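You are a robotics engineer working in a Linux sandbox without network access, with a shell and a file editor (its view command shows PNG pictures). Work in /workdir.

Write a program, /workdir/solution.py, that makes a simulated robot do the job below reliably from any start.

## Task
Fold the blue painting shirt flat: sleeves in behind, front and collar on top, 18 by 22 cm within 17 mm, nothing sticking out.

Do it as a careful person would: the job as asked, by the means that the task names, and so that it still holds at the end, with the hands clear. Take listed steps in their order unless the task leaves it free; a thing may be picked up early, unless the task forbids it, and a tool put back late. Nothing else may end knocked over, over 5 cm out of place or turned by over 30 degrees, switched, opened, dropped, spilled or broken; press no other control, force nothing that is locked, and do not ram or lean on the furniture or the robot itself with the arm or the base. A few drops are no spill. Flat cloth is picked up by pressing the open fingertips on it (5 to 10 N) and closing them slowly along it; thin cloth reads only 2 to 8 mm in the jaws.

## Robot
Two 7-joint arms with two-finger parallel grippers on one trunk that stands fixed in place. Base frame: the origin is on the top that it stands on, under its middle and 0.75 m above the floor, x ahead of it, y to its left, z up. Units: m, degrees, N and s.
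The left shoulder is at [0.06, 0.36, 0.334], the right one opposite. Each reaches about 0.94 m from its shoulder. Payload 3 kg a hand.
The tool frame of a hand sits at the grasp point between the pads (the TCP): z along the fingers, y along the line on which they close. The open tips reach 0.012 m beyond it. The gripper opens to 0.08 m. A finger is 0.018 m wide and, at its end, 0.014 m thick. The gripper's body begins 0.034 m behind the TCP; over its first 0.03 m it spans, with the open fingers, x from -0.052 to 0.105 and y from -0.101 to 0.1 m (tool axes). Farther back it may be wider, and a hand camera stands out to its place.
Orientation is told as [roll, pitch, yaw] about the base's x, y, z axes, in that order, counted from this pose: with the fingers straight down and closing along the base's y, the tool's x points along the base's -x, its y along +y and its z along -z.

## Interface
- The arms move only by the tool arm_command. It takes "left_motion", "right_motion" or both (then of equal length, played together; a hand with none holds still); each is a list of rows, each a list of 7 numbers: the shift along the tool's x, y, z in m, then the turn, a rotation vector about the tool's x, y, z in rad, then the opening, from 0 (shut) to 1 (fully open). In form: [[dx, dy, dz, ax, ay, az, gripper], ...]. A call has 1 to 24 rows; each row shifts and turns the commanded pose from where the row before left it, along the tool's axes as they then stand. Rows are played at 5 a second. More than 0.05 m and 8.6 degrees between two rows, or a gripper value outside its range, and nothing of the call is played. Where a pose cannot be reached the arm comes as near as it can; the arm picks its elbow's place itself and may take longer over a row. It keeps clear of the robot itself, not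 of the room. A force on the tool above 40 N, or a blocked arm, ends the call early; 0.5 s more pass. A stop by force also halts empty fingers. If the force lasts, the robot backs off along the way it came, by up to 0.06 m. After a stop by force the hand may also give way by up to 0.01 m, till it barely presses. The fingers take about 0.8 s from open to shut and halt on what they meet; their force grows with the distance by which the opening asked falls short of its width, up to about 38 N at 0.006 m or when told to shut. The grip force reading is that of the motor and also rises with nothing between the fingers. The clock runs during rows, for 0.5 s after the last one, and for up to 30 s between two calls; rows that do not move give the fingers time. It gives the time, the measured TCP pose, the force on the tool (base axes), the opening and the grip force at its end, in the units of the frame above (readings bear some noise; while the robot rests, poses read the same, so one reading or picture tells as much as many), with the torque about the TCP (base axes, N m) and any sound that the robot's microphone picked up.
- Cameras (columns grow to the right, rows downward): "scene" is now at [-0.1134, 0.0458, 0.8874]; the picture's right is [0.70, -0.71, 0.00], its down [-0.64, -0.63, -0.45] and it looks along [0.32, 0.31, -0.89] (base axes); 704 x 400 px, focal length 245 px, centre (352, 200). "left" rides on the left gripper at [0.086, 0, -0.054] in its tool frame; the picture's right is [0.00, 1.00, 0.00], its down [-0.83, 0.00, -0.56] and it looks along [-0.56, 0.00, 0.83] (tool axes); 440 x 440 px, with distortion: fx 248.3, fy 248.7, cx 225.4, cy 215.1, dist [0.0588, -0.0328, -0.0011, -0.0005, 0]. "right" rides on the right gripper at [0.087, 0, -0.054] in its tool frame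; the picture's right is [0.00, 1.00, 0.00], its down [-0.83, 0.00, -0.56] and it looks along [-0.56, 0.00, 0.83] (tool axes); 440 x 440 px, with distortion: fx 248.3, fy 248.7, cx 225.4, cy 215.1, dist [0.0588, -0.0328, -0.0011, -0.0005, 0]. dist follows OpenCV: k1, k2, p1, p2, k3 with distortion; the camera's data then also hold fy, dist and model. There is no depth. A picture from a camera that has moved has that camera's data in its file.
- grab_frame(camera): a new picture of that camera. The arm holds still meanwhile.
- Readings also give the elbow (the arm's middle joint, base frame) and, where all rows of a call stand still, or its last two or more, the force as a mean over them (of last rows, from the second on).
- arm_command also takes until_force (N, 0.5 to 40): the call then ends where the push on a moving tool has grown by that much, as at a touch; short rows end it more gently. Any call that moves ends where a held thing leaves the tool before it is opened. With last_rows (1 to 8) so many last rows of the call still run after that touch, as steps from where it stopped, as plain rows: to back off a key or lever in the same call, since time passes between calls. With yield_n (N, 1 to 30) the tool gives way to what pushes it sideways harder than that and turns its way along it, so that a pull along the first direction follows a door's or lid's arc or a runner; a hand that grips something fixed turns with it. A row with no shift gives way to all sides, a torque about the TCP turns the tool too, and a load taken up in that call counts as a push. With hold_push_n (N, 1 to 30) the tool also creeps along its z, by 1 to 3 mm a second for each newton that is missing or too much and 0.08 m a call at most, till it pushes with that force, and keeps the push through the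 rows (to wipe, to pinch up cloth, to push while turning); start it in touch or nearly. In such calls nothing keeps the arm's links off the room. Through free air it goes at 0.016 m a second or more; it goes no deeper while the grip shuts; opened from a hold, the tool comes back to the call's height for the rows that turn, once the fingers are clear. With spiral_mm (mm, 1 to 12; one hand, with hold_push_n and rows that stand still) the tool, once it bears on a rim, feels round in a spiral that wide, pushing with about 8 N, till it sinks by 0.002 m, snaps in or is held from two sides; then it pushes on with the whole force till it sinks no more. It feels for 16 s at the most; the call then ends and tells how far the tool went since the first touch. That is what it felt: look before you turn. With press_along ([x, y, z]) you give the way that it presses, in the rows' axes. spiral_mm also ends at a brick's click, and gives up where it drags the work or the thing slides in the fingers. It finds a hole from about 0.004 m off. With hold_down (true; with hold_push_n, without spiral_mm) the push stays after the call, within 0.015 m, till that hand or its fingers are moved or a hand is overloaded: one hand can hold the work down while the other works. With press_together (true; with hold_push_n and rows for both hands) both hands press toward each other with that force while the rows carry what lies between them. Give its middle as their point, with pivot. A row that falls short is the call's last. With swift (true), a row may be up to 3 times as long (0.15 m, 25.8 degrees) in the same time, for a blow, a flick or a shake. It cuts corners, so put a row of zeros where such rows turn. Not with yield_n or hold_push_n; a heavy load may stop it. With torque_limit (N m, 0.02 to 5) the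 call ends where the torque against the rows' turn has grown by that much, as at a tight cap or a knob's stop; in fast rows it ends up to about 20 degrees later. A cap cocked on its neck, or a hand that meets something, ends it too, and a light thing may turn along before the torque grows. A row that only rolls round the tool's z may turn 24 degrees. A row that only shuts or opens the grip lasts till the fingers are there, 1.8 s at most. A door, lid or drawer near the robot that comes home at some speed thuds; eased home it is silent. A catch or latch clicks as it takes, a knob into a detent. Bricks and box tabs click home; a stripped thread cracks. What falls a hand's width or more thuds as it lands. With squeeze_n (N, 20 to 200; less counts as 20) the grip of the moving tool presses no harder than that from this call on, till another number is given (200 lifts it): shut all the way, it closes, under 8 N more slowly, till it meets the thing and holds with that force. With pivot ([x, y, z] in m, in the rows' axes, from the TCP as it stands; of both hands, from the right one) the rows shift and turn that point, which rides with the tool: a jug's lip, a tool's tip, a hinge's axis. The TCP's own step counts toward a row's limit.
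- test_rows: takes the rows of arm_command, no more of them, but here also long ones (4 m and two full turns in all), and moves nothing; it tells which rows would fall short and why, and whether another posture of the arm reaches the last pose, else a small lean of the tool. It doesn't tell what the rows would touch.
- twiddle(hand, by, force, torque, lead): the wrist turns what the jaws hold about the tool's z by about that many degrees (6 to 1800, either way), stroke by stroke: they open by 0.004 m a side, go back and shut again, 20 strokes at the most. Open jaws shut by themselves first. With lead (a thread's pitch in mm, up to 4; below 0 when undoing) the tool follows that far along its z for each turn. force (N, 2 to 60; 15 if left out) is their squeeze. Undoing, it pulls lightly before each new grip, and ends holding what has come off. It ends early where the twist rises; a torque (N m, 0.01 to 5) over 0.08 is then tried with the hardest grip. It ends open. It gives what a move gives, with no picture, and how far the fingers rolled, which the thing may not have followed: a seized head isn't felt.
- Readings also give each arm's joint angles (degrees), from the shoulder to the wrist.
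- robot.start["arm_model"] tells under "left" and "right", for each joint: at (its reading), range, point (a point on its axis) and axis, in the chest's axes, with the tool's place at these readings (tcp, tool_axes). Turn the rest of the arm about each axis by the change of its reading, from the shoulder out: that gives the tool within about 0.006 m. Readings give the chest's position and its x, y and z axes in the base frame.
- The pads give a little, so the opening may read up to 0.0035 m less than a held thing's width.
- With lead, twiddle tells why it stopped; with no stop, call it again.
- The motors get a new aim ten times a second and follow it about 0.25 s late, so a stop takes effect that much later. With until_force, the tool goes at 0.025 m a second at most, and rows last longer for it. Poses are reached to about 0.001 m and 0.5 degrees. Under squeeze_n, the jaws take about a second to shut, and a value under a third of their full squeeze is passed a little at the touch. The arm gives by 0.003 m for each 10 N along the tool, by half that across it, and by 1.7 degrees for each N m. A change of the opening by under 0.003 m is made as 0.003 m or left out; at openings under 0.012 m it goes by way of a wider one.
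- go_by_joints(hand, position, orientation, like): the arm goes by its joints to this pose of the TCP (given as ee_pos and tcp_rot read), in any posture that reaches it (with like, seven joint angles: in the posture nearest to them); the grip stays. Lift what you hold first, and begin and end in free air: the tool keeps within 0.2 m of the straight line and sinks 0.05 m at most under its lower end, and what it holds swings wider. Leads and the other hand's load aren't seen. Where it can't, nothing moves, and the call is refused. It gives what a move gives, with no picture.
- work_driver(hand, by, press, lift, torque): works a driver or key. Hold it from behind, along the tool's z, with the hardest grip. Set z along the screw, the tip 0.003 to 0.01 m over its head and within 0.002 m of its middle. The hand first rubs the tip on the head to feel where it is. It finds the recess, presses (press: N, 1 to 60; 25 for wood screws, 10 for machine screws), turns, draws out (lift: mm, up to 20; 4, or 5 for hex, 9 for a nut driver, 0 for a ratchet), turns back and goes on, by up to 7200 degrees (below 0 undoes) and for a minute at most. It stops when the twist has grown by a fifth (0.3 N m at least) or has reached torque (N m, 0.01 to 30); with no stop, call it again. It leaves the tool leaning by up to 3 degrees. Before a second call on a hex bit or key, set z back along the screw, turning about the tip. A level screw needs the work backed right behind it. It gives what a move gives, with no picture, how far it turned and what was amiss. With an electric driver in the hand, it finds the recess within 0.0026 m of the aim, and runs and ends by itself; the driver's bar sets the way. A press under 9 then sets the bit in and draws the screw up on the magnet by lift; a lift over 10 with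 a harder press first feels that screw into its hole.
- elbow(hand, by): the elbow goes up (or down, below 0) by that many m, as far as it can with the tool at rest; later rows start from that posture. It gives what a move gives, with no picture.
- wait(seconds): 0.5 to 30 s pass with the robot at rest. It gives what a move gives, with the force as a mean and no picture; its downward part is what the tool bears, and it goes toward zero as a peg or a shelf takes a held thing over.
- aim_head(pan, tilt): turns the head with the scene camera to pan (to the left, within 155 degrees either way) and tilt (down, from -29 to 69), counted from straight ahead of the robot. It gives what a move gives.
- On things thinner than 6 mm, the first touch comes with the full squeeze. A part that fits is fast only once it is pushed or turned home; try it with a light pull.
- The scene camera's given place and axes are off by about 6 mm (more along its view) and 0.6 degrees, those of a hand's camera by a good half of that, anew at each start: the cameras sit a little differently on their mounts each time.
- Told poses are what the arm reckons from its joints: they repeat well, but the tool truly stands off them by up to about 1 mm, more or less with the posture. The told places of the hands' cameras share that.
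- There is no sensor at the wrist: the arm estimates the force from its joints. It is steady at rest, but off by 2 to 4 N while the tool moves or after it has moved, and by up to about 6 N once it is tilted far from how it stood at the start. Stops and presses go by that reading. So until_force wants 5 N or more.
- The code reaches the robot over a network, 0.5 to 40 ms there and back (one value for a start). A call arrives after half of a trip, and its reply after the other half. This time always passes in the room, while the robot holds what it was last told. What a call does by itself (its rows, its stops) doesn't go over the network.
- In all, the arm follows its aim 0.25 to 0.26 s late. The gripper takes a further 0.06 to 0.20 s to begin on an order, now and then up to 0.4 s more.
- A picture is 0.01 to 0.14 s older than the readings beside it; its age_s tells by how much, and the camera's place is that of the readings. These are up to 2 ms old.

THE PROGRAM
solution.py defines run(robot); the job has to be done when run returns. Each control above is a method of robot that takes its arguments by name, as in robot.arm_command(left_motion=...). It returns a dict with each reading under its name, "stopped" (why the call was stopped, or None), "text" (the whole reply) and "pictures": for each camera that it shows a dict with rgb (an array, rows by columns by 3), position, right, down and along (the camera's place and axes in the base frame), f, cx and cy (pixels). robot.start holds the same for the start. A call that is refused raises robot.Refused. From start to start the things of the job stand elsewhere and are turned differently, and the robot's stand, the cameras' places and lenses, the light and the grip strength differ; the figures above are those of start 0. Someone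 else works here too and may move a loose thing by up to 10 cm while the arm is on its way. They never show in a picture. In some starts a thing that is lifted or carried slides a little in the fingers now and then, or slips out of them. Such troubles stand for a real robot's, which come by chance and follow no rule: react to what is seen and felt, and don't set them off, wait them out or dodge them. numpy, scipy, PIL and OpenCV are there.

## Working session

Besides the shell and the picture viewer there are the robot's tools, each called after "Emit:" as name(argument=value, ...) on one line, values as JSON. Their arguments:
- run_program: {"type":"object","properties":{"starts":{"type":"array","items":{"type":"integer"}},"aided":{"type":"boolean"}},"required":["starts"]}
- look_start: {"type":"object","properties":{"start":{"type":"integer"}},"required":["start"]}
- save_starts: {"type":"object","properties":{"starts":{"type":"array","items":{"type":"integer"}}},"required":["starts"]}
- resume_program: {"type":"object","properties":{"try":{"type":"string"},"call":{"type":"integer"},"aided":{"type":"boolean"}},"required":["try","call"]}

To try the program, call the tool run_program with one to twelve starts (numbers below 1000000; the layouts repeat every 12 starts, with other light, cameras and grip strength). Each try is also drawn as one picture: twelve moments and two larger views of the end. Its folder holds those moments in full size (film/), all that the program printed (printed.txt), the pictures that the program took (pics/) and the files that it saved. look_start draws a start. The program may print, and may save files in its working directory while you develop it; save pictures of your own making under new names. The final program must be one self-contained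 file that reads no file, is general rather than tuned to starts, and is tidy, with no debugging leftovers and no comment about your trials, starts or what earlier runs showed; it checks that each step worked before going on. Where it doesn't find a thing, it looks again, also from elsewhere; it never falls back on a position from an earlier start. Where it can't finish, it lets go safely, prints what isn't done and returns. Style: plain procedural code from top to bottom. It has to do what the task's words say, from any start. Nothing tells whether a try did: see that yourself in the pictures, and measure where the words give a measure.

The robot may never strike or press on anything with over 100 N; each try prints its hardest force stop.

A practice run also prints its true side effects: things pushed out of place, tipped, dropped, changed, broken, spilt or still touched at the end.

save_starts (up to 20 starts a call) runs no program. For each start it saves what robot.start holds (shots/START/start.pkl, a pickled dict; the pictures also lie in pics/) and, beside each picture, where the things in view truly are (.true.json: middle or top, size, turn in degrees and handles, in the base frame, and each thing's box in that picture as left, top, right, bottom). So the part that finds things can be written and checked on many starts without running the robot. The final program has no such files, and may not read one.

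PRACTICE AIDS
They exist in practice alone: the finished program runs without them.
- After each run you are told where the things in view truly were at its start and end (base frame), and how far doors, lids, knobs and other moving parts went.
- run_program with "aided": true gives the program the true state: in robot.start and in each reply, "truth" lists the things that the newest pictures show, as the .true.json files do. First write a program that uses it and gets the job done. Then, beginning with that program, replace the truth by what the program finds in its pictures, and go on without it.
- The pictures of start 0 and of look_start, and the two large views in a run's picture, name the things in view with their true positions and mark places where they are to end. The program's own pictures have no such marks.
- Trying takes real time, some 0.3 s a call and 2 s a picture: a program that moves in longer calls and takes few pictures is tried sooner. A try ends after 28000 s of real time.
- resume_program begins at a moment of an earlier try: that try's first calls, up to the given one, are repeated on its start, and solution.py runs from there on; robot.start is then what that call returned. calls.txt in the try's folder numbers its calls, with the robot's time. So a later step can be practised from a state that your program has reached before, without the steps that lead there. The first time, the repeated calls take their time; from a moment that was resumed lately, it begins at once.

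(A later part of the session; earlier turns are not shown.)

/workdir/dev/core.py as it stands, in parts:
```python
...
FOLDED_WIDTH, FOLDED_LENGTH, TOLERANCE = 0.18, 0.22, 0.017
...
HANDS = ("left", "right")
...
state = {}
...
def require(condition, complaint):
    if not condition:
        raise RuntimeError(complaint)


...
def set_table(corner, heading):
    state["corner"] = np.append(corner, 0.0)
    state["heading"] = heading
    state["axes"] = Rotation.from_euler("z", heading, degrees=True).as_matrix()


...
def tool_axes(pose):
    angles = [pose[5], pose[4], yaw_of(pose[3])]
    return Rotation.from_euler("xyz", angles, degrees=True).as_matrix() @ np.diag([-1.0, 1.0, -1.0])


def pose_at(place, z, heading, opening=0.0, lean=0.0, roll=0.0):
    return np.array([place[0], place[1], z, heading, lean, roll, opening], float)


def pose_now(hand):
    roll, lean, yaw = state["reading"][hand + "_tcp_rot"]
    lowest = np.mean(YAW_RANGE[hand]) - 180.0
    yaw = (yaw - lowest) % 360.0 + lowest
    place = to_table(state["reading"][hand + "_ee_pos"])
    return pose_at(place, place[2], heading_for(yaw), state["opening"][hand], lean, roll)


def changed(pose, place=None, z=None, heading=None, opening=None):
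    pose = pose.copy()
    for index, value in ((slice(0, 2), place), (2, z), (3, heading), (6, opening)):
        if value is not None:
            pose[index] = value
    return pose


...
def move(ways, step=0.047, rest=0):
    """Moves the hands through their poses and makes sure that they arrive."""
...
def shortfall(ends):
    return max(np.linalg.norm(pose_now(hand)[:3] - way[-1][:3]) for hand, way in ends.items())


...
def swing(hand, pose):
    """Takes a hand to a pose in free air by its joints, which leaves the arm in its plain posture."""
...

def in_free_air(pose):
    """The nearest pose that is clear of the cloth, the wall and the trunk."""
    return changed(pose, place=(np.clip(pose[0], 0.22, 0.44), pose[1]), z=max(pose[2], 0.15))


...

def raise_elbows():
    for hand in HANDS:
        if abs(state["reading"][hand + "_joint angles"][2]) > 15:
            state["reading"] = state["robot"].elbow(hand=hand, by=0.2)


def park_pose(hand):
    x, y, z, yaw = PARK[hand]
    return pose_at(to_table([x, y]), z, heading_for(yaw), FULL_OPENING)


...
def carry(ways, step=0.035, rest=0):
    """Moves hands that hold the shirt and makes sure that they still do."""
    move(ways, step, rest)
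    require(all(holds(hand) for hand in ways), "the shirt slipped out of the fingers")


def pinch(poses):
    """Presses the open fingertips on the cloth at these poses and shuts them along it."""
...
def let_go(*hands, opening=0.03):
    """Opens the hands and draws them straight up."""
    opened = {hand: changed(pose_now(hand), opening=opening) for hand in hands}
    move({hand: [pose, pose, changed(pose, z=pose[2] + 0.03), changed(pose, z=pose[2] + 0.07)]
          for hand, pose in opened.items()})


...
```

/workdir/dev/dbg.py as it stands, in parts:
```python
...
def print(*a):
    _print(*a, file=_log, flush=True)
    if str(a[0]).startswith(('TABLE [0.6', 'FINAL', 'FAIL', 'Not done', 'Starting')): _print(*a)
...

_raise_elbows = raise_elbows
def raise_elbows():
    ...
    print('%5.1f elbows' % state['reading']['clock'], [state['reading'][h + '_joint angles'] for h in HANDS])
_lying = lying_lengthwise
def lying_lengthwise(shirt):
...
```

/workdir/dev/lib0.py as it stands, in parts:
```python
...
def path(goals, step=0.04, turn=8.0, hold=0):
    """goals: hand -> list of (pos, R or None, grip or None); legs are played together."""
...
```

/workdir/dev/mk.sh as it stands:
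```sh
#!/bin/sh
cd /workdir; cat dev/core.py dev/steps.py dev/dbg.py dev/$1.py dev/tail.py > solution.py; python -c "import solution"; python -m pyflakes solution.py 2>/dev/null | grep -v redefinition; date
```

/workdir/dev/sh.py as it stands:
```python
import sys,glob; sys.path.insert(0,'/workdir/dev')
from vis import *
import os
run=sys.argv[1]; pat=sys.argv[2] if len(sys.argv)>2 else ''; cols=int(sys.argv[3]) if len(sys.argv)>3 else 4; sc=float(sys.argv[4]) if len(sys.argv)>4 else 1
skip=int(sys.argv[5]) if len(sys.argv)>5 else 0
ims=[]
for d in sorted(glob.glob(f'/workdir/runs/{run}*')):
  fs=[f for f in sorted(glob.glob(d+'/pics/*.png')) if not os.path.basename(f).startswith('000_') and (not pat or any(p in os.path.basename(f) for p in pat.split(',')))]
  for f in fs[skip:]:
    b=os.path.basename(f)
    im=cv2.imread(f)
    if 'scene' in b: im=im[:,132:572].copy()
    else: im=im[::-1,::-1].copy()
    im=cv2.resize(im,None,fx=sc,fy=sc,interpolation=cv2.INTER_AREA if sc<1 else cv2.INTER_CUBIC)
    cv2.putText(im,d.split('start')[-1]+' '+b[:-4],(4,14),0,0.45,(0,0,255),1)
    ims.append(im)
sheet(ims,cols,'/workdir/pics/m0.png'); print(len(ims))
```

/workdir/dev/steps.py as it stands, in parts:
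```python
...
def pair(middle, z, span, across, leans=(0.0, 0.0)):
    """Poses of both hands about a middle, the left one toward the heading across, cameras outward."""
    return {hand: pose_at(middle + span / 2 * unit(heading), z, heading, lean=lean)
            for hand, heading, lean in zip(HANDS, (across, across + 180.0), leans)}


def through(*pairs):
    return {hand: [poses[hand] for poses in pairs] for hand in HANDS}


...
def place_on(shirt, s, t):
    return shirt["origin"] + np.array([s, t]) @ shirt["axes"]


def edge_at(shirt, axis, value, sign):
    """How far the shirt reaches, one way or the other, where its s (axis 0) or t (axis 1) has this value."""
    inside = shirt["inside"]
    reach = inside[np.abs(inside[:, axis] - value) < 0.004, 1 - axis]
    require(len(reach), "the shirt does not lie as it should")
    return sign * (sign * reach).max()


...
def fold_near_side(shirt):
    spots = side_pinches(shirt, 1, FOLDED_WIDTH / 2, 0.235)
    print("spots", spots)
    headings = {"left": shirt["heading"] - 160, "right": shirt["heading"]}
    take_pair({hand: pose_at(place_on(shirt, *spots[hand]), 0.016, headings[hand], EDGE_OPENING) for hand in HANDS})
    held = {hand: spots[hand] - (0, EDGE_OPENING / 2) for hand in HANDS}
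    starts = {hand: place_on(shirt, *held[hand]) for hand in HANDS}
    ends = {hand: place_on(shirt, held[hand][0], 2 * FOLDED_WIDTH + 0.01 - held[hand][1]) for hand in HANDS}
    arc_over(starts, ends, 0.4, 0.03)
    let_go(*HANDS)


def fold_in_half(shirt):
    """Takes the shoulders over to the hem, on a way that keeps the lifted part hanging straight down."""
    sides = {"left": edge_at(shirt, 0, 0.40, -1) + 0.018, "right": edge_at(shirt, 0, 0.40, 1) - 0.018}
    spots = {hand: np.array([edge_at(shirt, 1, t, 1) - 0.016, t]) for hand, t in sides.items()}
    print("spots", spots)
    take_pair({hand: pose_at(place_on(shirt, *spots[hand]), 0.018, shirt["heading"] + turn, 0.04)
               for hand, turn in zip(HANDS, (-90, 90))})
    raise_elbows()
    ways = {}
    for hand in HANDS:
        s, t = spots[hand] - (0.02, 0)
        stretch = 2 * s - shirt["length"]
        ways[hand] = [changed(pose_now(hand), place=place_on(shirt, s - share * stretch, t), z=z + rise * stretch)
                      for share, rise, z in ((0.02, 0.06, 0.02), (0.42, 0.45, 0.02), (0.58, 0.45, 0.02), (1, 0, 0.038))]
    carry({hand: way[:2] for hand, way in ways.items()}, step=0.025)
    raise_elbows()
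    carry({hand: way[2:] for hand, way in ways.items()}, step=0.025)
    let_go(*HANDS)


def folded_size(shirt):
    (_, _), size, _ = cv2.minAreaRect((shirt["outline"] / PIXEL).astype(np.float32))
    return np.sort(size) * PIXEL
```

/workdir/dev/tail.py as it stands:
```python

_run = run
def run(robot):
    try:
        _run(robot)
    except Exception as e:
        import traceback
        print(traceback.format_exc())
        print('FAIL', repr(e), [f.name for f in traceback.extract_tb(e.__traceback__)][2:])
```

Emit:
run_program(starts=[0,7], aided=true)

```text
start 0: the program ran to its end; ended at 64 s after 37 calls; force stops 0; side effects: none; picture: runs/022_start0/film.png
truly, at the start (base frame, m): blue painting shirt middle [0.295, 0.14, 0.022], its own corners (two of the hem, then the upper outer ends) [[0.301, 0.196, 0.003], [0.298, 0.134, 0.002], [0.225, 0.143, 0.001], [0.416, 0.12, 0.002]], the middle of its top edge [0.302, 0.083, 0.002], 22% lying open
truly, at the end (base frame, m): blue painting shirt middle [0.296, 0.141, 0.02], its own corners (two of the hem, then the upper outer ends) [[0.302, 0.197, 0.003], [0.3, 0.135, 0.002], [0.225, 0.144, 0.001], [0.418, 0.121, 0.001]], the middle of its top edge [0.304, 0.083, 0.002], 22% lying open

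start 7: the program ran to its end; ended at 59 s after 37 calls; force stops 0; side effects: none; picture: runs/022_start7/film.png
truly, at the start (base frame, m): blue painting shirt middle [0.217, 0.022, 0.022], its own corners (two of the hem, then the upper outer ends) [[0.254, 0.064, 0.003], [0.216, 0.015, 0.002], [0.162, 0.066, 0.001], [0.303, -0.066, 0.002]], the middle of its top edge [0.189, -0.028, 0.002], 22% lying open
truly, at the end (base frame, m): blue painting shirt middle [0.219, 0.023, 0.019], its own corners (two of the hem, then the upper outer ends) [[0.258, 0.066, 0.003], [0.216, 0.015, 0.002], [0.163, 0.066, 0.001], [0.306, -0.066, 0.001]], the middle of its top edge [0.19, -0.029, 0.002], 23% lying open
```

```bash
cd /workdir; for s in 0 7; do echo == $s; grep -v truth runs/022_start$s/log.txt | grep -v " n=" | cut -c1-900; done
```

```text
== 0
TABLE [0.0, 0.0] 180.0
TABLE [0.7313314997559721, -0.10192930547429334] 134.0794826540863
  9.7/  5 swing left [0.27, 0.019, 0.357, 90.021, 34.0, -0.2, 0.08] [-4.1, 7.6, 25.9, 107.4, 27.8, 81.6, 58.1]  
TABLE [0.7405890015064005, -0.10257156336400916] 135.2728485749936
 12.0/  7 swing left [0.44, 0.11, 0.15, -0.073, 0.0, 0.1, 0.08] [38.0, -9.2, 0.6, 161.4, -0.1, 27.7, -6.2]  
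 17.6/ 10 swing right [0.22, 0.11, 0.15, 179.827, 0.3, 0.0, 0.08] [32.7, 17.0, 4.1, 125.7, -2.4, 37.3, -96.6]  
RESULT lift 0.0015 [] [[59.2, -19.9, -21.0, 117.9, -7.4, 81.2, -94.2], [24.4, -32.3, 21.8, 124.7, 10.1, 107.7, -3.3]]
 25.8/ 15 swing left [0.359, 0.066, 0.469, -89.873, 0.2, -0.4, 0.0] [33.7, -18.3, 0.4, 118.0, -0.1, 80.7, -100.5]  
 27.6/ 16 swing right [0.358, 0.354, 0.469, 90.127, 22.0, -0.3, 0.0] [62.2, -29.6, -6.6, 125.0, 0.8, 106.0, 11.7]  
TEST every row is in reach
RESULT lay0 0.0008 [] [[33.8, -18.6, 0.3, 118.2, -0.2, 80.7, -100.5], [62.2, -29.6, -6.7, 124.9, 1.4, 106.0, 11.5]]
RESULT lay1 0.0008 [] [[32.5, -43.4, -2.3, 138.6, -1.4, 84.7, -103.8], [66.4, -21.9, 4.7, 120.6, 11.0, 101.3, 25.4]]
RESULT lay2 0.0009 [] [[32.5, -44.3, -2.3, 144.3, -1.7, 79.5, -103.6], [68.1, -22.0, 3.5, 125.8, 10.8, 96.1, 25.6]]
RESULT lay3 0.0006 [] [[33.0, -39.9, -2.2, 146.7, -1.3, 73.4, -103.2], [67.0, -23.0, 2.5, 131.7, 10.0, 91.8, 22.1]]
RESULT lay4 0.0021 [] [[35.0, 4.4, 0.2, 133.0, 0.1, 42.9, -99.5], [54.5, -12.4, -9.6, 149.5, -2.1, 72.5, 1.6]]
RESULT lay5 0.001 [] [[36.5, 48.1, 1.6, 89.2, -2.0, 43.0, -95.6], [40.5, 13.9, -22.8, 153.4, -3.1, 27.4, -24.6]]
RESULT up 0.0008 [] [[36.0, 41.7, 2.2, 90.6, -2.3, 47.7, -95.5], [41.7, 1.5, -25.7, 154.6, -10.7, 37.7, -19.9]]
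RESULT retreat 0.0004 [] [[47.3, -14.6, -14.9, 156.4, -6.5, 37.8, -7.3]]
 41.5/ 24 swing right [0.22, 0.465, 0.45, 89.627, -0.1, 0.0, 0.0] [22.4, -64.8, 0.2, 150.1, 0.1, 94.6, -22.4]  
 45.6/ 26 swing left [0.439, 0.005, 0.15, -89.873, 0.2, -0.1, 0.0] [25.4, -5.0, -2.2, 156.7, -0.8, 28.3, -110.6]  
 48.1/ 28 swing right [0.441, 0.245, 0.15, 89.927, -0.1, -0.3, 0.0] [58.2, 1.0, 5.4, 149.1, -0.9, 30.0, 19.2]  
RESULT in 0.0008 [] [[121.1, -31.1, -110.9, 159.7, -75.9, 29.7, -53.8], [64.3, 22.9, 2.3, 135.3, -2.1, 22.3, 23.3]]
RESULT down 0.0011 [] [[129.2, -36.1, -120.9, 156.4, -84.1, 30.4, -49.2], [64.3, 27.5, 2.4, 134.4, -2.4, 18.0, 23.1]]
RESULT arc 0.0009 [] [[127.7, -34.5, -116.9, 156.5, -79.5, 31.4, -50.4], [64.0, 24.8, 1.7, 135.8, -2.9, 19.2, 23.1]]
RESULT arc 0.0019 [] [[128.0, -36.7, -93.5, 135.6, -47.9, 53.3, -67.7], [50.3, 0.1, -1.7, 142.2, 0.1, 37.9, 3.2]]
RESULT arc 0.0006 [] [[143.1, -39.5, -103.9, 124.0, -48.4, 55.8, -67.5], [46.3, -0.1, -5.0, 142.4, -0.3, 37.5, -3.8]]
RESULT arc 0.0183 ['rm can: row 9 (row 9: joint 1, 2 at its end (1 is at the shoulder); short by 0.018 m and 0.0 degrees)'] [[163.6, -98.7, -91.5, 87.6, -98.6, 88.0, -63.3], [32.7, 26.3, -7.6, 134.6, 10.3, 19.7, -29.3]]
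RESULT arc 0.0487 ['rm can: row 1 (row 1: joint 1, 2 at its end (1 is at the shoulder); short by 0.01 m and 0.0 degrees)'] [[163.8, -97.9, -90.9, 87.6, -98.0, 88.6, -63.2], [33.6, 22.6, -8.8, 135.5, 8.9, 22.3, -28.1]]
RESULT apart 0.0016 [] [[145.1, -79.5, -93.2, 110.0, -81.5, 83.2, -60.3], [42.8, -3.1, -9.3, 154.3, -0.9, 28.6, -10.9]]
 63.8/ 51 swing right [0.22, 0.464, 0.45, 89.827, -0.1, 0.0, 0.0] [22.4, -64.7, 0.1, 150.0, 0.1, 94.5, -22.7]  
== 7
TABLE [0.0, 0.0] 180.0
TABLE [0.6636829937183718, -0.1692306127011065] 134.6069726084654
  8.0/  5 swing left [0.27, 0.019, 0.357, 89.893, 33.8, 0.1, 0.08] [10.6, 1.0, 19.9, 115.5, 33.3, 76.0, 63.2]  
TABLE [0.6762843849654468, -0.17471031826946865] 134.9305034023296
 10.2/  6 swing left [0.439, 0.11, 0.15, -0.031, -0.3, 0.1, 0.08] [52.2, -8.0, 0.8, 160.4, -0.1, 27.4, 7.9]  
 15.2/  9 swing right [0.22, 0.11, 0.149, 180.269, 0.1, 0.3, 0.08] [33.6, 4.7, 0.9, 144.1, -0.4, 31.6, -100.3]  
RESULT lift 0.0014 [] [[74.3, -21.3, -23.7, 118.6, -8.4, 81.3, -82.0], [12.9, -53.4, 25.6, 134.9, 14.9, 116.4, -15.5]]
 23.6/ 14 swing left [0.359, 0.065, 0.47, -90.131, -0.2, -0.2, 0.0] [45.1, -19.1, 0.6, 118.6, 0.4, 80.7, -89.6]  
 25.5/ 15 swing right [0.359, 0.353, 0.47, 90.069, 21.9, 0.4, 0.0] [54.3, -45.9, 0.4, 136.1, 4.6, 111.3, 10.4]  
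TEST every row is in reach
RESULT lay0 0.0008 [] [[45.2, -19.5, 0.7, 119.2, 0.1, 80.2, -89.3], [54.2, -46.1, 0.9, 136.2, 4.2, 111.5, 10.6]]
RESULT lay1 0.001 [] [[45.3, -44.9, 0.9, 139.6, 0.4, 85.2, -89.2], [57.2, -38.4, 15.2, 132.0, 18.3, 105.7, 24.4]]
RESULT lay2 0.0007 [] [[45.4, -45.0, 0.7, 144.6, 0.7, 80.7, -89.3], [57.2, -39.1, 15.9, 137.5, 19.1, 100.9, 23.2]]
RESULT lay3 0.0011 [] [[45.3, -40.9, 0.6, 147.2, 0.6, 74.1, -89.5], [57.6, -40.5, 14.5, 143.7, 17.5, 96.6, 20.9]]
RESULT lay4 0.0013 [] [[44.4, 4.2, 1.5, 133.0, -0.4, 42.8, -88.9], [43.5, -29.8, 0.5, 165.3, -0.1, 74.9, -0.9]]
RESULT lay5 0.0033 [] [[45.0, 48.0, 0.8, 89.4, -1.1, 42.3, -88.4], [20.5, 5.6, -16.2, 166.4, -23.9, 21.0, -17.5]]
RESULT up 0.0012 [] [[44.4, 41.8, 1.4, 90.7, -1.5, 47.2, -88.2], [20.3, -9.9, -15.7, 168.1, -22.1, 34.7, -20.1]]
RESULT retreat 0.0011 [] [[36.0, -33.2, -9.4, 172.1, -7.8, 41.1, -11.0]]
 38.2/ 23 swing right [0.219, 0.368, 0.45, 90.169, -0.1, -0.1, 0.0] [21.9, -64.2, 0.0, 149.8, 0.0, 94.3, -23.2]  
 41.5/ 25 swing left [0.44, 0.005, 0.15, -90.031, 0.1, 0.1, 0.0] [36.2, -8.1, 0.8, 160.3, 0.1, 27.7, -98.2]  
 44.5/ 26 swing right [0.44, 0.244, 0.15, 89.969, 0.0, 0.0, 0.0] [65.9, -12.4, 2.0, 165.1, 1.0, 27.2, 22.1]  
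RESULT in 0.0011 [] [[40.3, 5.9, 3.3, 168.2, -5.1, 5.9, -86.5], [67.3, 14.2, 3.4, 151.8, -3.5, 14.2, 29.0]]
RESULT down 0.0021 [] [[41.8, 13.7, 0.6, 166.6, -8.3, -0.3, -84.3], [67.7, 19.8, 2.5, 150.5, -4.5, 9.8, 29.7]]
RESULT arc 0.0019 [] [[40.9, 10.3, 3.0, 165.8, -2.6, 3.8, -88.6], [66.1, 17.2, 3.0, 151.9, -4.3, 10.8, 28.3]]
RESULT arc 0.001 [] [[39.3, 2.1, 5.8, 139.6, -0.5, 38.7, -89.6], [53.5, -15.5, -4.9, 159.7, -2.0, 35.7, 5.5]]
RESULT arc 0.0014 [] [[39.1, 10.8, 5.9, 127.9, -1.8, 41.4, -88.9], [48.9, -15.2, -9.9, 159.3, -4.1, 35.9, -2.3]]
RESULT arc 0.002 [] [[16.5, 56.6, 35.2, 87.1, -39.6, 49.1, -69.1], [31.8, 18.5, -10.3, 150.5, 16.4, 11.5, -39.0]]
RESULT arc 0.0012 [] [[14.4, 49.9, 38.3, 88.9, -36.1, 53.9, -70.6], [37.8, 5.5, -18.6, 152.7, 3.3, 22.3, -28.8]]
RESULT apart 0.0009 [] [[-1.9, 30.7, 45.3, 116.2, -30.9, 45.3, -73.4], [41.7, -18.4, -15.2, 170.6, -10.5, 27.5, -8.3]]
 59.1/ 52 swing right [0.22, 0.369, 0.45, 90.069, -0.1, 0.2, 0.0] [21.7, -64.3, 0.0, 149.9, 0.2, 94.5, -23.3]  
```

```bash
cd /workdir; for s in 0 7; do echo == $s; grep TEST runs/022_start$s/log.txt | cut -c1-1500; done
```

```text
== 0
TEST {'stopped': None, 'text': 'every row is in reach', 'every row is in reach': '', 'truth': [{'name': 'blue painting shirt', 'centre': [0.295, 0.14, 0.022], 'corners': [[0.423, 0.129, 0.005], [0.336, 0.244, 0.015], [0.211, 0.186, 0.016], [0.268, 0.033, 0.011]], 'top_z': 0.065, 'own_corners': [[0.301, 0.196, 0.003], [0.298, 0.134, 0.002], [0.225, 0.143, 0.001], [0.416, 0.12, 0.002]], 'lies_open': 0.22, 'neck': [0.302, 0.083, 0.002]}], 'pictures': {}}
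TEST every row is in reach
== 7
TEST {'stopped': None, 'text': 'every row is in reach', 'every row is in reach': '', 'truth': [{'name': 'blue painting shirt', 'centre': [0.217, 0.022, 0.022], 'corners': [[0.314, -0.063, 0.005], [0.312, 0.082, 0.015], [0.176, 0.108, 0.017], [0.132, -0.049, 0.011]], 'top_z': 0.065, 'own_corners': [[0.254, 0.064, 0.003], [0.216, 0.015, 0.002], [0.162, 0.066, 0.001], [0.303, -0.066, 0.002]], 'lies_open': 0.22, 'neck': [0.189, -0.028, 0.002]}], 'pictures': {}}
TEST every row is in reach
```

```bash
cd /workdir; grep -h "^span" runs/021*/log.txt; ls runs/021_start4/pics | grep png; python dev/sh.py 021 scene 6 0.7 1
```

```text
span 0.5075001674876572 0.121377 0.007513 [0.505 0.359]
span 0.5062004049781074 0.12682 0.007101 [0.513 0.37 ]
span 0.5079000492222855 0.11747099999999999 0.008393 [0.508 0.361]
span 0.507800157542315 0.12250699999999999 0.007911 [0.511 0.368]
span 0.5082005706411593 0.12197999999999999 0.007442 [0.506 0.355]
span 0.5076007289198864 0.118406 0.00709 [0.511 0.34 ]
span 0.4618018406199785 0.075325 4e-06 [0.468 0.245]
span 0.507600285657918 0.12739799999999998 0.007375 [0.51  0.363]
span 0.5006002896523332 0.112761 0.007625 [0.501 0.334]
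span 0.5076004925135514 0.11563599999999999 0.007398 [0.512 0.346]
span 0.5066001973943556 0.11713499999999999 0.007623 [0.514 0.351]
span 0.5079001279779323 0.11971 0.00765 [0.513 0.353]
000_left.png
000_right.png
000_scene.png
003_scene.png
006_left.png
010_left.png
014_left.png
026_right.png
029_right.png
039_scene.png
049_left.png
12
```

View /workdir/pics/m0.png

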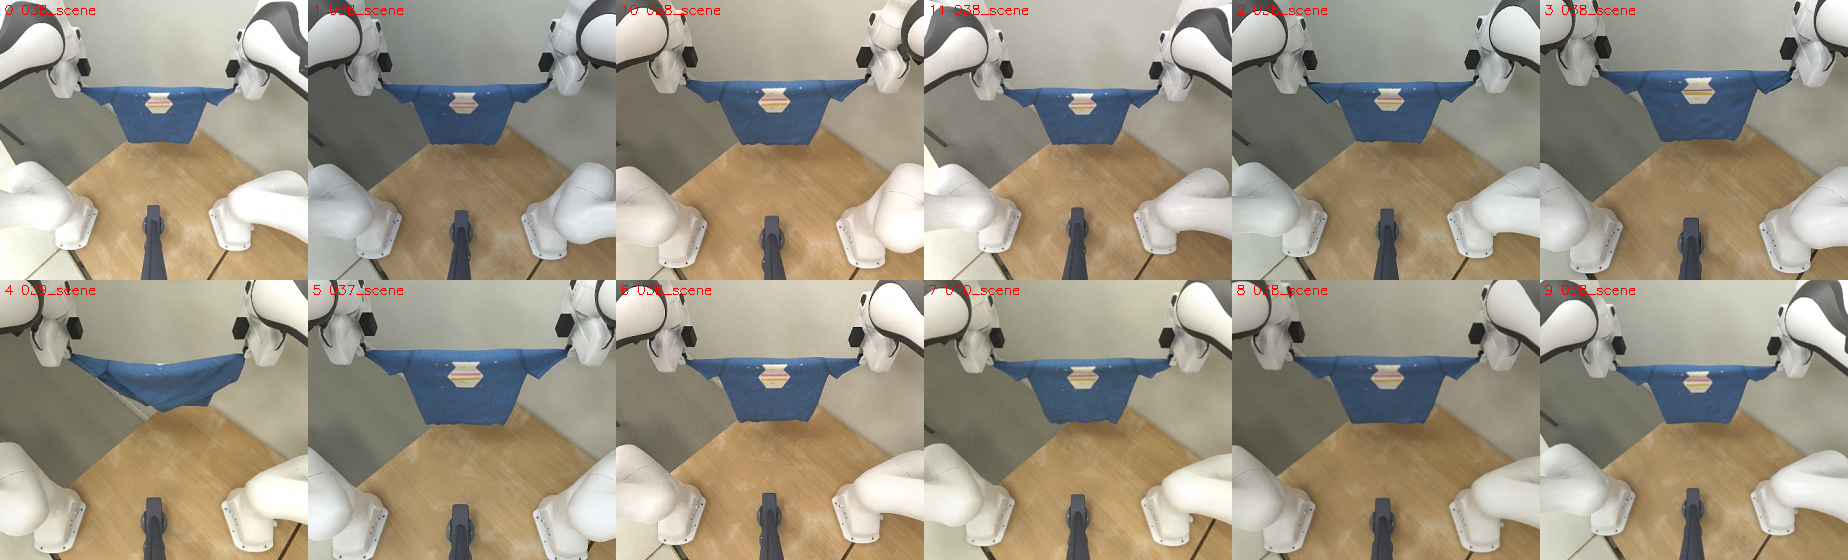

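```bash
cd /workdir; python dev/tv.py 021_start4 left,right 2: 4 0.0014 -0.02,0.66,-0.08,0.48; grep -v " n=" runs/021_start4/log.txt | cut -c1-200 | tail -22 | head -12; cp pics/m1.png pics/m2.png;  python dev/tv.py 021_start2,021_start6 left -3: 3 0.0012 0.0,0.62,-0.08,0.48; grep -h "LYING\|spots" runs/021_start[26]/log.txt
```

```text
4
      truth right [[0.32, 0.131, 0.009], [0.189, 0.206, 0.002], [0.168, 0.105, 0.001], [0.548, 0.011, 0.097], [0.36, 0.076, 0.002]] 0.37 0.108
      truth scene [[0.321, 0.131, 0.256], [0.148, 0.26, 0.434], [0.203, 0.223, 0.259], [0.5, -0.06, 0.501], [0.384, 0.053, 0.299]] 0.18 0.514
span 0.4618018406199785 0.075325 4e-06 [0.468 0.245]
 69.7/389 swing right [0.22, 0.366, 0.45, 89.955, -0.3, 0.0, 0.03] [24.2, -65.4, 0.3, 150.3, 0.4, 94.7, -20.4]  
 72.8/391 swing left [0.34, 0.029, 0.387, 90.255, 34.1, 0.0, 0.03] [52.4, -13.2, -21.6, 126.4, 29.1, 76.3, 67.2]  
      truth left [[0.318, 0.052, 0.008], [0.077, 0.204, 0.013], [0.166, 0.035, 0.001], [0.566, 0.259, 0.012], [0.41, 0.077, 0.002]] 0.56 0.048
hem {'left': array([0.3745    , 0.04016667]), 'right': array([0.156 , 0.0278])} 0.21884968458840495
Traceback (most recent call last):
  File "solution.py", line 747, in run
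    _run(robot)
    ~~~~^^^^^^^
  File "solution.py", line 737, in run
6
LYING {'origin': [0.1041, 0.0571], 'heading': 3.373, 'width': 0.3131, 'taper': 0.7247, 'length': 0.426, 'area': 0.1346, 'print': 0.0}
spots {'left': array([ 0.34927236, -0.01964919]), 'right': array([0.018     , 0.00444987])}
LYING {'origin': [0.0855, 0.0267], 'heading': 2.0759, 'width': 0.2517, 'taper': -1.0879, 'length': 0.4236, 'area': 0.1102, 'print': 0.0}
spots {'left': array([0.33234628, 0.30956391]), 'right': array([0.018     , 0.24644808])}
LYING {'origin': [0.0803, 0.0379], 'heading': 0.8436, 'width': 0.1791, 'taper': -1.878, 'length': 0.4248, 'area': 0.074, 'print': 0.0}
spots {'left': array([0.40013773, 0.02317259]), 'right': array([0.40000768, 0.15624261])}
    take_pair({hand: pose_at(place_on(shirt, *spots[hand]), 0.018, shirt["heading"] + turn, 0.04)
LYING {'origin': [0.1042, 0.059], 'heading': 0.9376, 'width': 0.3206, 'taper': 2.7066, 'length': 0.4274, 'area': 0.138, 'print': 0.0}
spots {'left': array([ 0.35289689, -0.01377232]), 'right': array([ 0.018     , -0.00037466])}
LYING {'origin': [0.0797, 0.0298], 'heading': 0.7764, 'width': 0.2552, 'taper': 1.9348, 'length': 0.4313, 'area': 0.1119, 'print': 0.0}
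spots {'left': array([0.34329049, 0.30671869]), 'right': array([0.018     , 0.24684438])}
LYING {'origin': [0.0721, 0.0403], 'heading': 0.5311, 'width': 0.1833, 'taper': -1.9947, 'length': 0.4373, 'area': 0.0765, 'print': 0.0}
spots {'left': array([0.41316585, 0.02699363]), 'right': array([0.41430593, 0.15705139])}
    take_pair({hand: pose_at(place_on(shirt, *spots[hand]), 0.018, shirt["heading"] + turn, 0.04)
```

View /workdir/pics/m2.png

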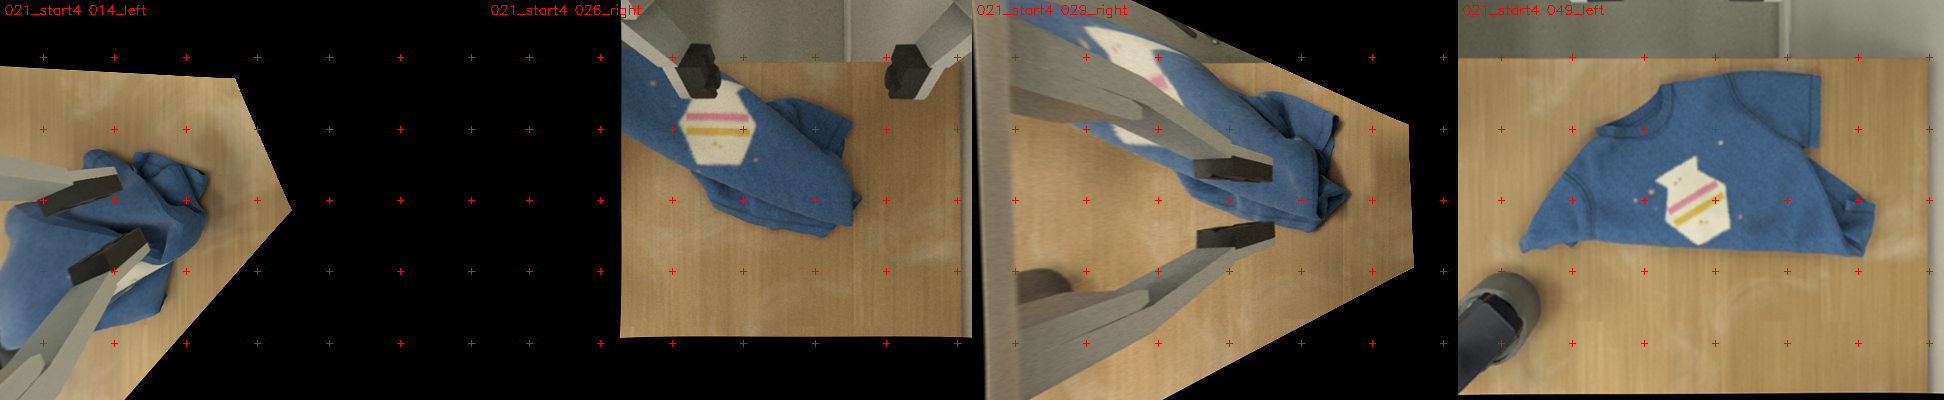

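View /workdir/pics/m1.png

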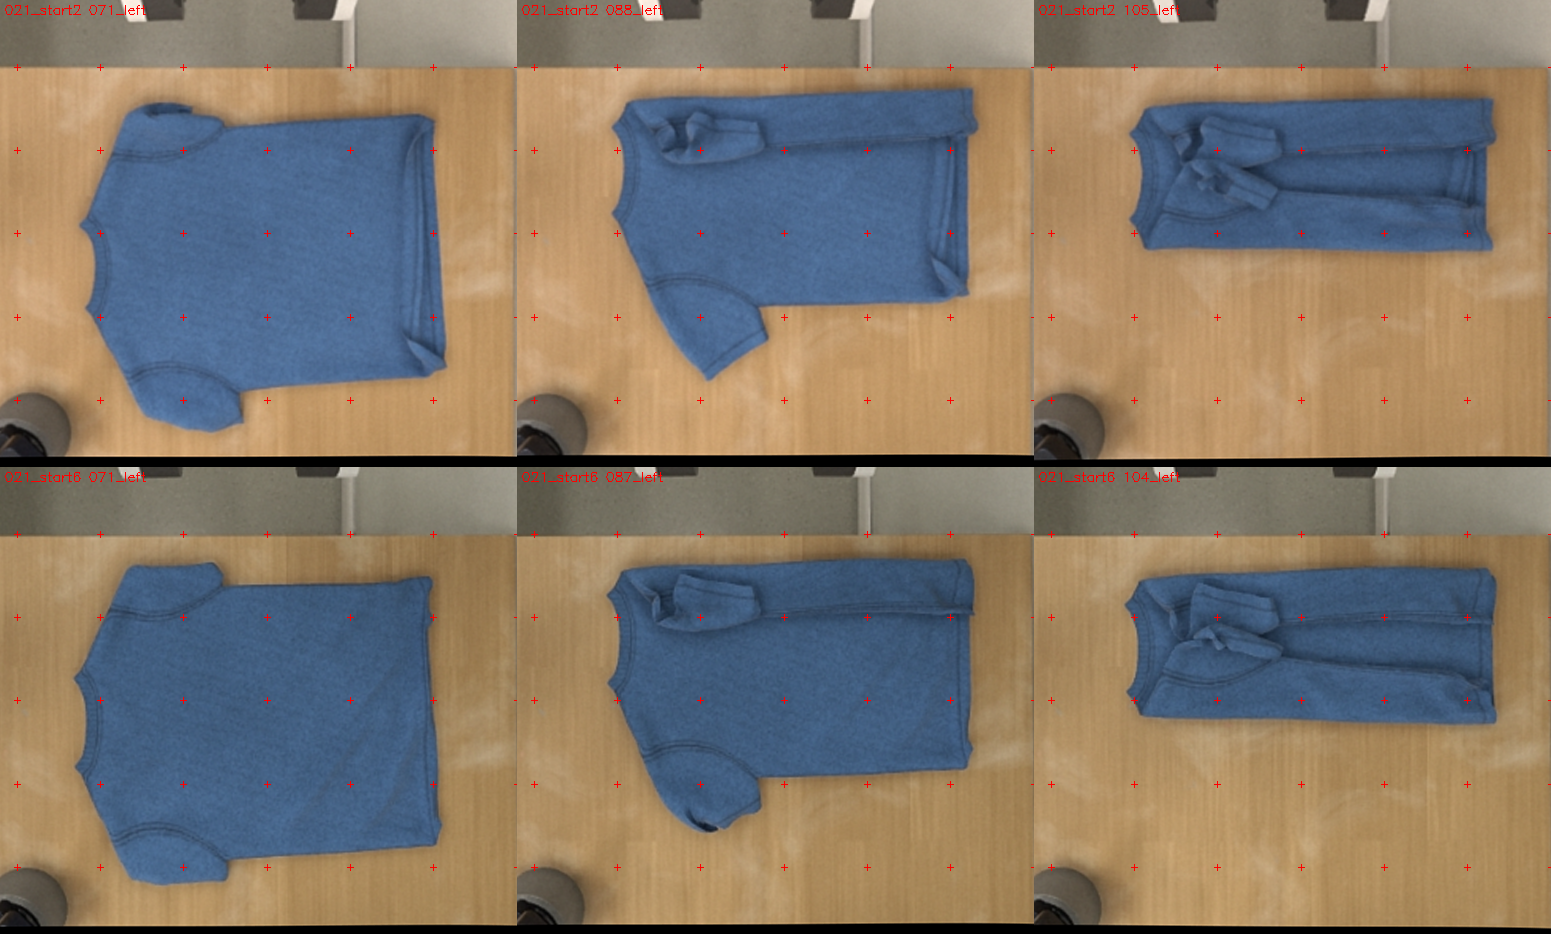

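```bash
cd /workdir; python - <<'EOF'
c=open('dev/core.py').read()
a=c.index("def in_free_air"); b=c.index("def park_pose")
c=c[:a]+'''def in_free_air(hand, pose):
    """The nearest pose that is clear of the cloth, the wall and the trunk."""
    if pose[2] > 0.2:
        return changed(pose, place=(max(pose[0], 0.22), pose[1]))
    place = np.clip(pose[:2], (0.22, -0.1), (0.44, 0.25 if hand == "right" else 0.35))
    return pose_at(place, max(pose[2], 0.15), pose[3], pose[6])


def is_at(hand, pose):
    return shortfall({hand: [pose]}) < 0.005 and np.abs(pose - pose_now(hand))[3:6].max() < 2


def approach(hand, pose):
    """Takes an empty hand through free air to near a pose."""
    now = pose_now(hand)
    if not is_at(hand, in_free_air(hand, now)):
        move({hand: [changed(now, z=max(now[2], 0.08)), in_free_air(hand, now)]})
    if not is_at(hand, in_free_air(hand, pose)):
        swing(hand, in_free_air(hand, pose))


def go_to(hand, pose):
    if not is_at(hand, pose):
        approach(hand, pose)
    if not is_at(hand, pose):
        move({hand: [pose]})


'''+c[b:]
open('dev/core.py','w').write(c)

s=open('dev/steps.py').read()
s=s.replace('''    raise_elbows()
    way = [(0.36, 0.47, 22), (0.5, 0.46, 22), (0.5, 0.425, 22), (0.48, 0.39, 22), (0.3, 0.21, 35), (0.115, 0.032, 30)]''',
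'''    for hand in HANDS:
        swing(hand, turns[-1][hand])
    way = [(0.36, 0.47, 22), (0.5, 0.46, 22), (0.5, 0.425, 22), (0.48, 0.39, 22), (0.3, 0.21, 32), (0.115, 0.032, 15)]''')
s=s.replace("2 * FOLDED_WIDTH + 0.01 - held[hand][1])","2 * FOLDED_WIDTH + slack - held[hand][1])\n            for hand, slack in zip(HANDS, (0.024, 0.006))}").replace("(0.024, 0.006))} for hand in HANDS}","(0.024, 0.006))}")
a=s.index("def fold_in_half"); b=s.index("def folded_size")
s=s[:a]+'''def fold_in_half(shirt):
    """Takes the shoulders over to the hem, on a way that keeps the lifted part hanging straight down."""
    sides = {"left": edge_at(shirt, 0, 0.40, -1) + 0.018, "right": edge_at(shirt, 0, 0.40, 1) - 0.018}
    spots = {hand: np.array([edge_at(shirt, 1, t, 1) - 0.016, t]) for hand, t in sides.items()}
    print("spots", spots)
    poses = {hand: pose_at(place_on(shirt, *spots[hand]), 0.018, shirt["heading"] + turn, 0.04)
             for hand, turn in zip(HANDS, (-90, 90))}
    for hand, aside in zip(HANDS, ((-0.17, 0.0), (-0.04, 0.08))):
        approach(hand, changed(poses[hand], place=poses[hand][:2] + aside))
    require(not pinch(poses), "the shoulders could not be picked up")
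    ways = {}
    for hand, sign in zip(HANDS, (-1, 1)):
        s, t = spots[hand] - (0.02, 0)
        stretch = 2 * s - shirt["length"]
        ways[hand] = [pose_at(place_on(shirt, s - share * stretch, t), z + rise * stretch, poses[hand][3], roll=sign * roll)
                      for share, rise, z, roll in ((0.02, 0.06, 0.02, 0), (0.42, 0.45, 0.02, 20), (0.58, 0.45, 0.02, 20),
                                                   (1, 0, 0.038, 0))]
    carry(ways, step=0.025)
    let_go(*HANDS)
    move(through(pair(np.array([0.22, 0.14]), 0.15, 0.24, -90)))


'''+s[b:]
open('dev/steps.py','w').write(s)
d=open('dev/dbg.py').read()
a=d.index("_raise_elbows ="); b=d.index("_lying =")
d=d[:a]+d[b:]
open('dev/dbg.py','w').write(d)
EOF
grep -n "slack" -B2 -A3 dev/steps.py; dev/mk.sh e1; python - <<'EOF'
import sys; sys.path.insert(0,'/workdir')
import solution as S, numpy as np
S.set_table(np.array([0.74,-0.10]),135.0)
for h,hd,roll in (('left',-90,-20),('right',90,20)):
    ax=S.tool_axes(S.pose_at((0.3,0.1),0.1,hd,roll=roll))
    print(h,'wrist offset in table',S.state['axes'].T@(-0.207*ax[:,2]))
EOF
```

```text
245-    held = {hand: spots[hand] - (0, EDGE_OPENING / 2) for hand in HANDS}
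246-    starts = {hand: place_on(shirt, *held[hand]) for hand in HANDS}
247:    ends = {hand: place_on(shirt, held[hand][0], 2 * FOLDED_WIDTH + slack - held[hand][1])
248:            for hand, slack in zip(HANDS, (0.024, 0.006))}
249-    arc_over(starts, ends, 0.4, 0.03)
250-    let_go(*HANDS)
251-
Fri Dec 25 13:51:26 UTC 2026
left wrist offset in table [-7.07981697e-02 -1.80199329e-17  1.94516373e-01]
right wrist offset in table [-7.07981697e-02 -6.17450003e-18  1.94516373e-01]
```

Emit:
run_program(starts=[0,1,2,3,4,5,6,7,8,9,10,11], aided=true)

```text
start 0: the program ran to its end; ended at 230 s after 92 calls; force stops 0; side effects: none; picture: runs/023_start0/film.png
truly, at the start (base frame, m): blue painting shirt middle [0.295, 0.14, 0.022], its own corners (two of the hem, then the upper outer ends) [[0.301, 0.196, 0.003], [0.298, 0.134, 0.002], [0.225, 0.143, 0.001], [0.416, 0.12, 0.002]], the middle of its top edge [0.302, 0.083, 0.002], 22% lying open
truly, at the end (base frame, m): blue painting shirt middle [0.518, -0.062, 0.014], its own corners (two of the hem, then the upper outer ends) [[0.615, -0.119, 0.015], [0.584, -0.155, 0.013], [0.494, -0.058, 0.017], [0.56, -0.003, 0.013]], the middle of its top edge [0.584, -0.138, 0.012], 26% lying open
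FINAL [0.18472054 0.21108514] 0.030663 4.2e-05

start 1: the program ran to its end; ended at 159 s after 68 calls; force stops 0; side effects: pressed on wally+ with the arm or base; picture: runs/023_start1/film.png
truly, at the start (base frame, m): blue painting shirt middle [0.315, 0.122, 0.022], its own corners (two of the hem, then the upper outer ends) [[0.333, 0.174, 0.003], [0.317, 0.115, 0.002], [0.248, 0.14, 0.001], [0.429, 0.075, 0.002]], the middle of its top edge [0.31, 0.064, 0.002], 22% lying open
truly, at the end (base frame, m): blue painting shirt middle [0.416, 0.007, 0.006], its own corners (two of the hem, then the upper outer ends) [[0.617, -0.096, 0.018], [0.493, -0.237, 0.011], [0.202, -0.065, 0.004], [0.384, 0.153, 0.011]], the middle of its top edge [0.292, 0.162, 0.002], 74% lying open
FAIL RuntimeError('a move was stopped: stopped in row 1 (right hand): the arm was blocked (forearm on something outside); the commanded pose is now the measured one') ['fold_near_side', 'take_pair', 'approach', 'swing', 'swing', 'move', 'require']

start 2: the program ran to its end; ended at 222 s after 93 calls; force stops 0; side effects: none; picture: runs/023_start2/film.png
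truly, at the start (base frame, m): blue painting shirt middle [0.251, 0.139, 0.022], its own corners (two of the hem, then the upper outer ends) [[0.286, 0.182, 0.003], [0.249, 0.132, 0.002], [0.195, 0.181, 0.001], [0.339, 0.054, 0.002]], the middle of its top edge [0.224, 0.088, 0.002], 22% lying open
truly, at the end (base frame, m): blue painting shirt middle [0.508, -0.053, 0.014], its own corners (two of the hem, then the upper outer ends) [[0.619, -0.109, 0.017], [0.57, -0.147, 0.012], [0.465, -0.089, 0.009], [0.546, -0.009, 0.009]], the middle of its top edge [0.542, -0.094, 0.026], 28% lying open
FINAL [0.17913153 0.21210109] 0.030211 2.2e-05

start 3: the program ran to its end; ended at 196 s after 83 calls; force stops 0; side effects: smock is still touched; picture: runs/023_start3/film.png
truly, at the start (base frame, m): blue painting shirt middle [0.298, 0.084, 0.022], its own corners (two of the hem, then the upper outer ends) [[0.317, 0.136, 0.003], [0.3, 0.077, 0.002], [0.231, 0.103, 0.001], [0.411, 0.035, 0.002]], the middle of its top edge [0.292, 0.026, 0.002], 22% lying open
truly, at the end (base frame, m): blue painting shirt middle [0.386, -0.011, 0.007], its own corners (two of the hem, then the upper outer ends) [[0.575, -0.14, 0.018], [0.515, -0.187, 0.016], [0.302, 0.054, 0.014], [0.334, 0.127, 0.013]], the middle of its top edge [0.253, 0.127, 0.009], 53% lying open
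FAIL RuntimeError('the shoulders could not be picked up') ['fold_in_half', 'require']

start 4: the program ran to its end; ended at 86 s after 43 calls; force stops 1, the hardest at 40 N; side effects: smock is still touched; picture: runs/023_start4/film.png
truly, at the start (base frame, m): blue painting shirt middle [0.165, 0.003, 0.022], its own corners (two of the hem, then the upper outer ends) [[0.175, 0.058, 0.003], [0.167, -0.004, 0.002], [0.095, 0.013, 0.001], [0.284, -0.028, 0.002]], the middle of its top edge [0.166, -0.055, 0.002], 22% lying open
truly, at the end (base frame, m): blue painting shirt middle [0.286, -0.056, 0.011], its own corners (two of the hem, then the upper outer ends) [[0.255, 0.142, 0.001], [0.466, -0.069, 0.001], [0.452, -0.232, 0.003], [0.118, 0.11, 0.01]], the middle of its top edge [0.3, -0.048, 0.006], 46% lying open
FAIL RuntimeError('the hem could not be picked up') ['take_hem', 'require']

start 5: the program ran to its end; ended at 219 s after 84 calls; force stops 0; side effects: smock is still touched; picture: runs/023_start5/film.png
truly, at the start (base frame, m): blue painting shirt middle [0.22, 0.077, 0.022], its own corners (two of the hem, then the upper outer ends) [[0.237, 0.13, 0.003], [0.221, 0.07, 0.002], [0.152, 0.095, 0.001], [0.334, 0.032, 0.002]], the middle of its top edge [0.215, 0.02, 0.002], 22% lying open
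truly, at the end (base frame, m): blue painting shirt middle [0.386, -0.006, 0.008], its own corners (two of the hem, then the upper outer ends) [[0.574, -0.141, 0.019], [0.519, -0.174, 0.02], [0.312, 0.083, 0.031], [0.314, 0.112, 0.019]], the middle of its top edge [0.244, 0.124, 0.003], 51% lying open
FAIL RuntimeError('the shoulders could not be picked up') ['fold_in_half', 'require']

start 6: the program ran to its end; ended at 230 s after 86 calls; force stops 0; side effects: smock is still touched; picture: runs/023_start6/film.png
truly, at the start (base frame, m): blue painting shirt middle [0.241, 0.11, 0.022], its own corners (two of the hem, then the upper outer ends) [[0.254, 0.164, 0.003], [0.243, 0.103, 0.002], [0.172, 0.122, 0.001], [0.359, 0.074, 0.002]], the middle of its top edge [0.241, 0.052, 0.002], 22% lying open
truly, at the end (base frame, m): blue painting shirt middle [0.476, -0.068, 0.018], its own corners (two of the hem, then the upper outer ends) [[0.609, -0.109, 0.012], [0.564, -0.166, 0.015], [0.495, -0.101, 0.008], [0.495, -0.007, 0.014]], the middle of its top edge [0.463, -0.128, 0.028], 29% lying open
FAIL RuntimeError('the shirt slipped out of the fingers') ['fold_in_half', 'carry', 'require']

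start 7: the program ran to its end; ended at 221 s after 92 calls; force stops 0; side effects: none; picture: runs/023_start7/film.png
truly, at the start (base frame, m): blue painting shirt middle [0.217, 0.022, 0.022], its own corners (two of the hem, then the upper outer ends) [[0.254, 0.064, 0.003], [0.216, 0.015, 0.002], [0.162, 0.066, 0.001], [0.303, -0.066, 0.002]], the middle of its top edge [0.189, -0.028, 0.002], 22% lying open
truly, at the end (base frame, m): blue painting shirt middle [0.445, -0.123, 0.015], its own corners (two of the hem, then the upper outer ends) [[0.543, -0.174, 0.013], [0.505, -0.22, 0.01], [0.392, -0.153, 0.009], [0.461, -0.088, 0.015]], the middle of its top edge [0.502, -0.209, 0.02], 27% lying open
FINAL [0.181 0.21 ] 0.02937 7.4e-05

start 8: the program ran to its end; ended at 165 s after 69 calls; force stops 0; side effects: pressed on wally+ with the arm or base; picture: runs/023_start8/film.png
truly, at the start (base frame, m): blue painting shirt middle [0.251, 0.102, 0.022], its own corners (two of the hem, then the upper outer ends) [[0.247, 0.157, 0.003], [0.255, 0.096, 0.002], [0.181, 0.093, 0.001], [0.374, 0.102, 0.002]], the middle of its top edge [0.267, 0.046, 0.002], 22% lying open
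truly, at the end (base frame, m): blue painting shirt middle [0.419, 0.004, 0.006], its own corners (two of the hem, then the upper outer ends) [[0.619, -0.106, 0.014], [0.491, -0.236, 0.01], [0.202, -0.076, 0.01], [0.387, 0.123, 0.018]], the middle of its top edge [0.3, 0.162, 0.002], 75% lying open
FAIL RuntimeError('a move was stopped: stopped in row 1 (right hand): the arm was blocked (forearm on something outside); the commanded pose is now the measured one') ['fold_near_side', 'take_pair', 'approach', 'swing', 'swing', 'move', 'require']

start 9: the program ran to its end; ended at 210 s after 84 calls; force stops 0; side effects: smock is still touched; picture: runs/023_start9/film.png
truly, at the start (base frame, m): blue painting shirt middle [0.31, 0.127, 0.022], its own corners (two of the hem, then the upper outer ends) [[0.321, 0.181, 0.003], [0.312, 0.12, 0.002], [0.24, 0.138, 0.001], [0.428, 0.094, 0.002]], the middle of its top edge [0.311, 0.069, 0.002], 22% lying open
truly, at the end (base frame, m): blue painting shirt middle [0.425, 0.035, 0.008], its own corners (two of the hem, then the upper outer ends) [[0.607, -0.093, 0.012], [0.569, -0.141, 0.014], [0.366, 0.116, 0.049], [0.373, 0.146, 0.01]], the middle of its top edge [0.276, 0.166, 0.002], 52% lying open
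FAIL RuntimeError('the shoulders could not be picked up') ['fold_in_half', 'require']

start 10: the program ran to its end; ended at 70 s after 37 calls; force stops 0; side effects: none; picture: runs/023_start10/film.png
truly, at the start (base frame, m): blue painting shirt middle [0.246, 0.092, 0.022], its own corners (two of the hem, then the upper outer ends) [[0.274, 0.14, 0.003], [0.246, 0.085, 0.002], [0.184, 0.125, 0.001], [0.347, 0.022, 0.002]], the middle of its top edge [0.228, 0.037, 0.002], 22% lying open
truly, at the end (base frame, m): blue painting shirt middle [0.382, -0.003, 0.012], its own corners (two of the hem, then the upper outer ends) [[0.414, 0.013, 0.002], [0.495, -0.204, 0.002], [0.576, 0.025, 0.001], [0.194, 0.166, 0.001]], the middle of its top edge [0.351, 0.132, 0.002], 49% lying open
FAIL RuntimeError('the hem does not lie open') ['take_hem', 'require']

start 11: the program ran to its end; ended at 108 s after 48 calls; force stops 0; side effects: smock is still touched; picture: runs/023_start11/film.png
truly, at the start (base frame, m): blue painting shirt middle [0.302, 0.081, 0.022], its own corners (two of the hem, then the upper outer ends) [[0.314, 0.135, 0.003], [0.304, 0.074, 0.002], [0.233, 0.092, 0.001], [0.42, 0.047, 0.002]], the middle of its top edge [0.302, 0.023, 0.002], 22% lying open
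truly, at the end (base frame, m): blue painting shirt middle [0.347, -0.028, 0.006], its own corners (two of the hem, then the upper outer ends) [[0.609, -0.049, 0.033], [0.405, -0.279, 0.021], [0.168, -0.104, 0.001], [0.354, 0.164, 0.001]], the middle of its top edge [0.203, 0.107, 0.002], 91% lying open
FAIL RuntimeError('a hand fell short of its aim') ['lay_flat', 'carry', 'move', 'require']
```

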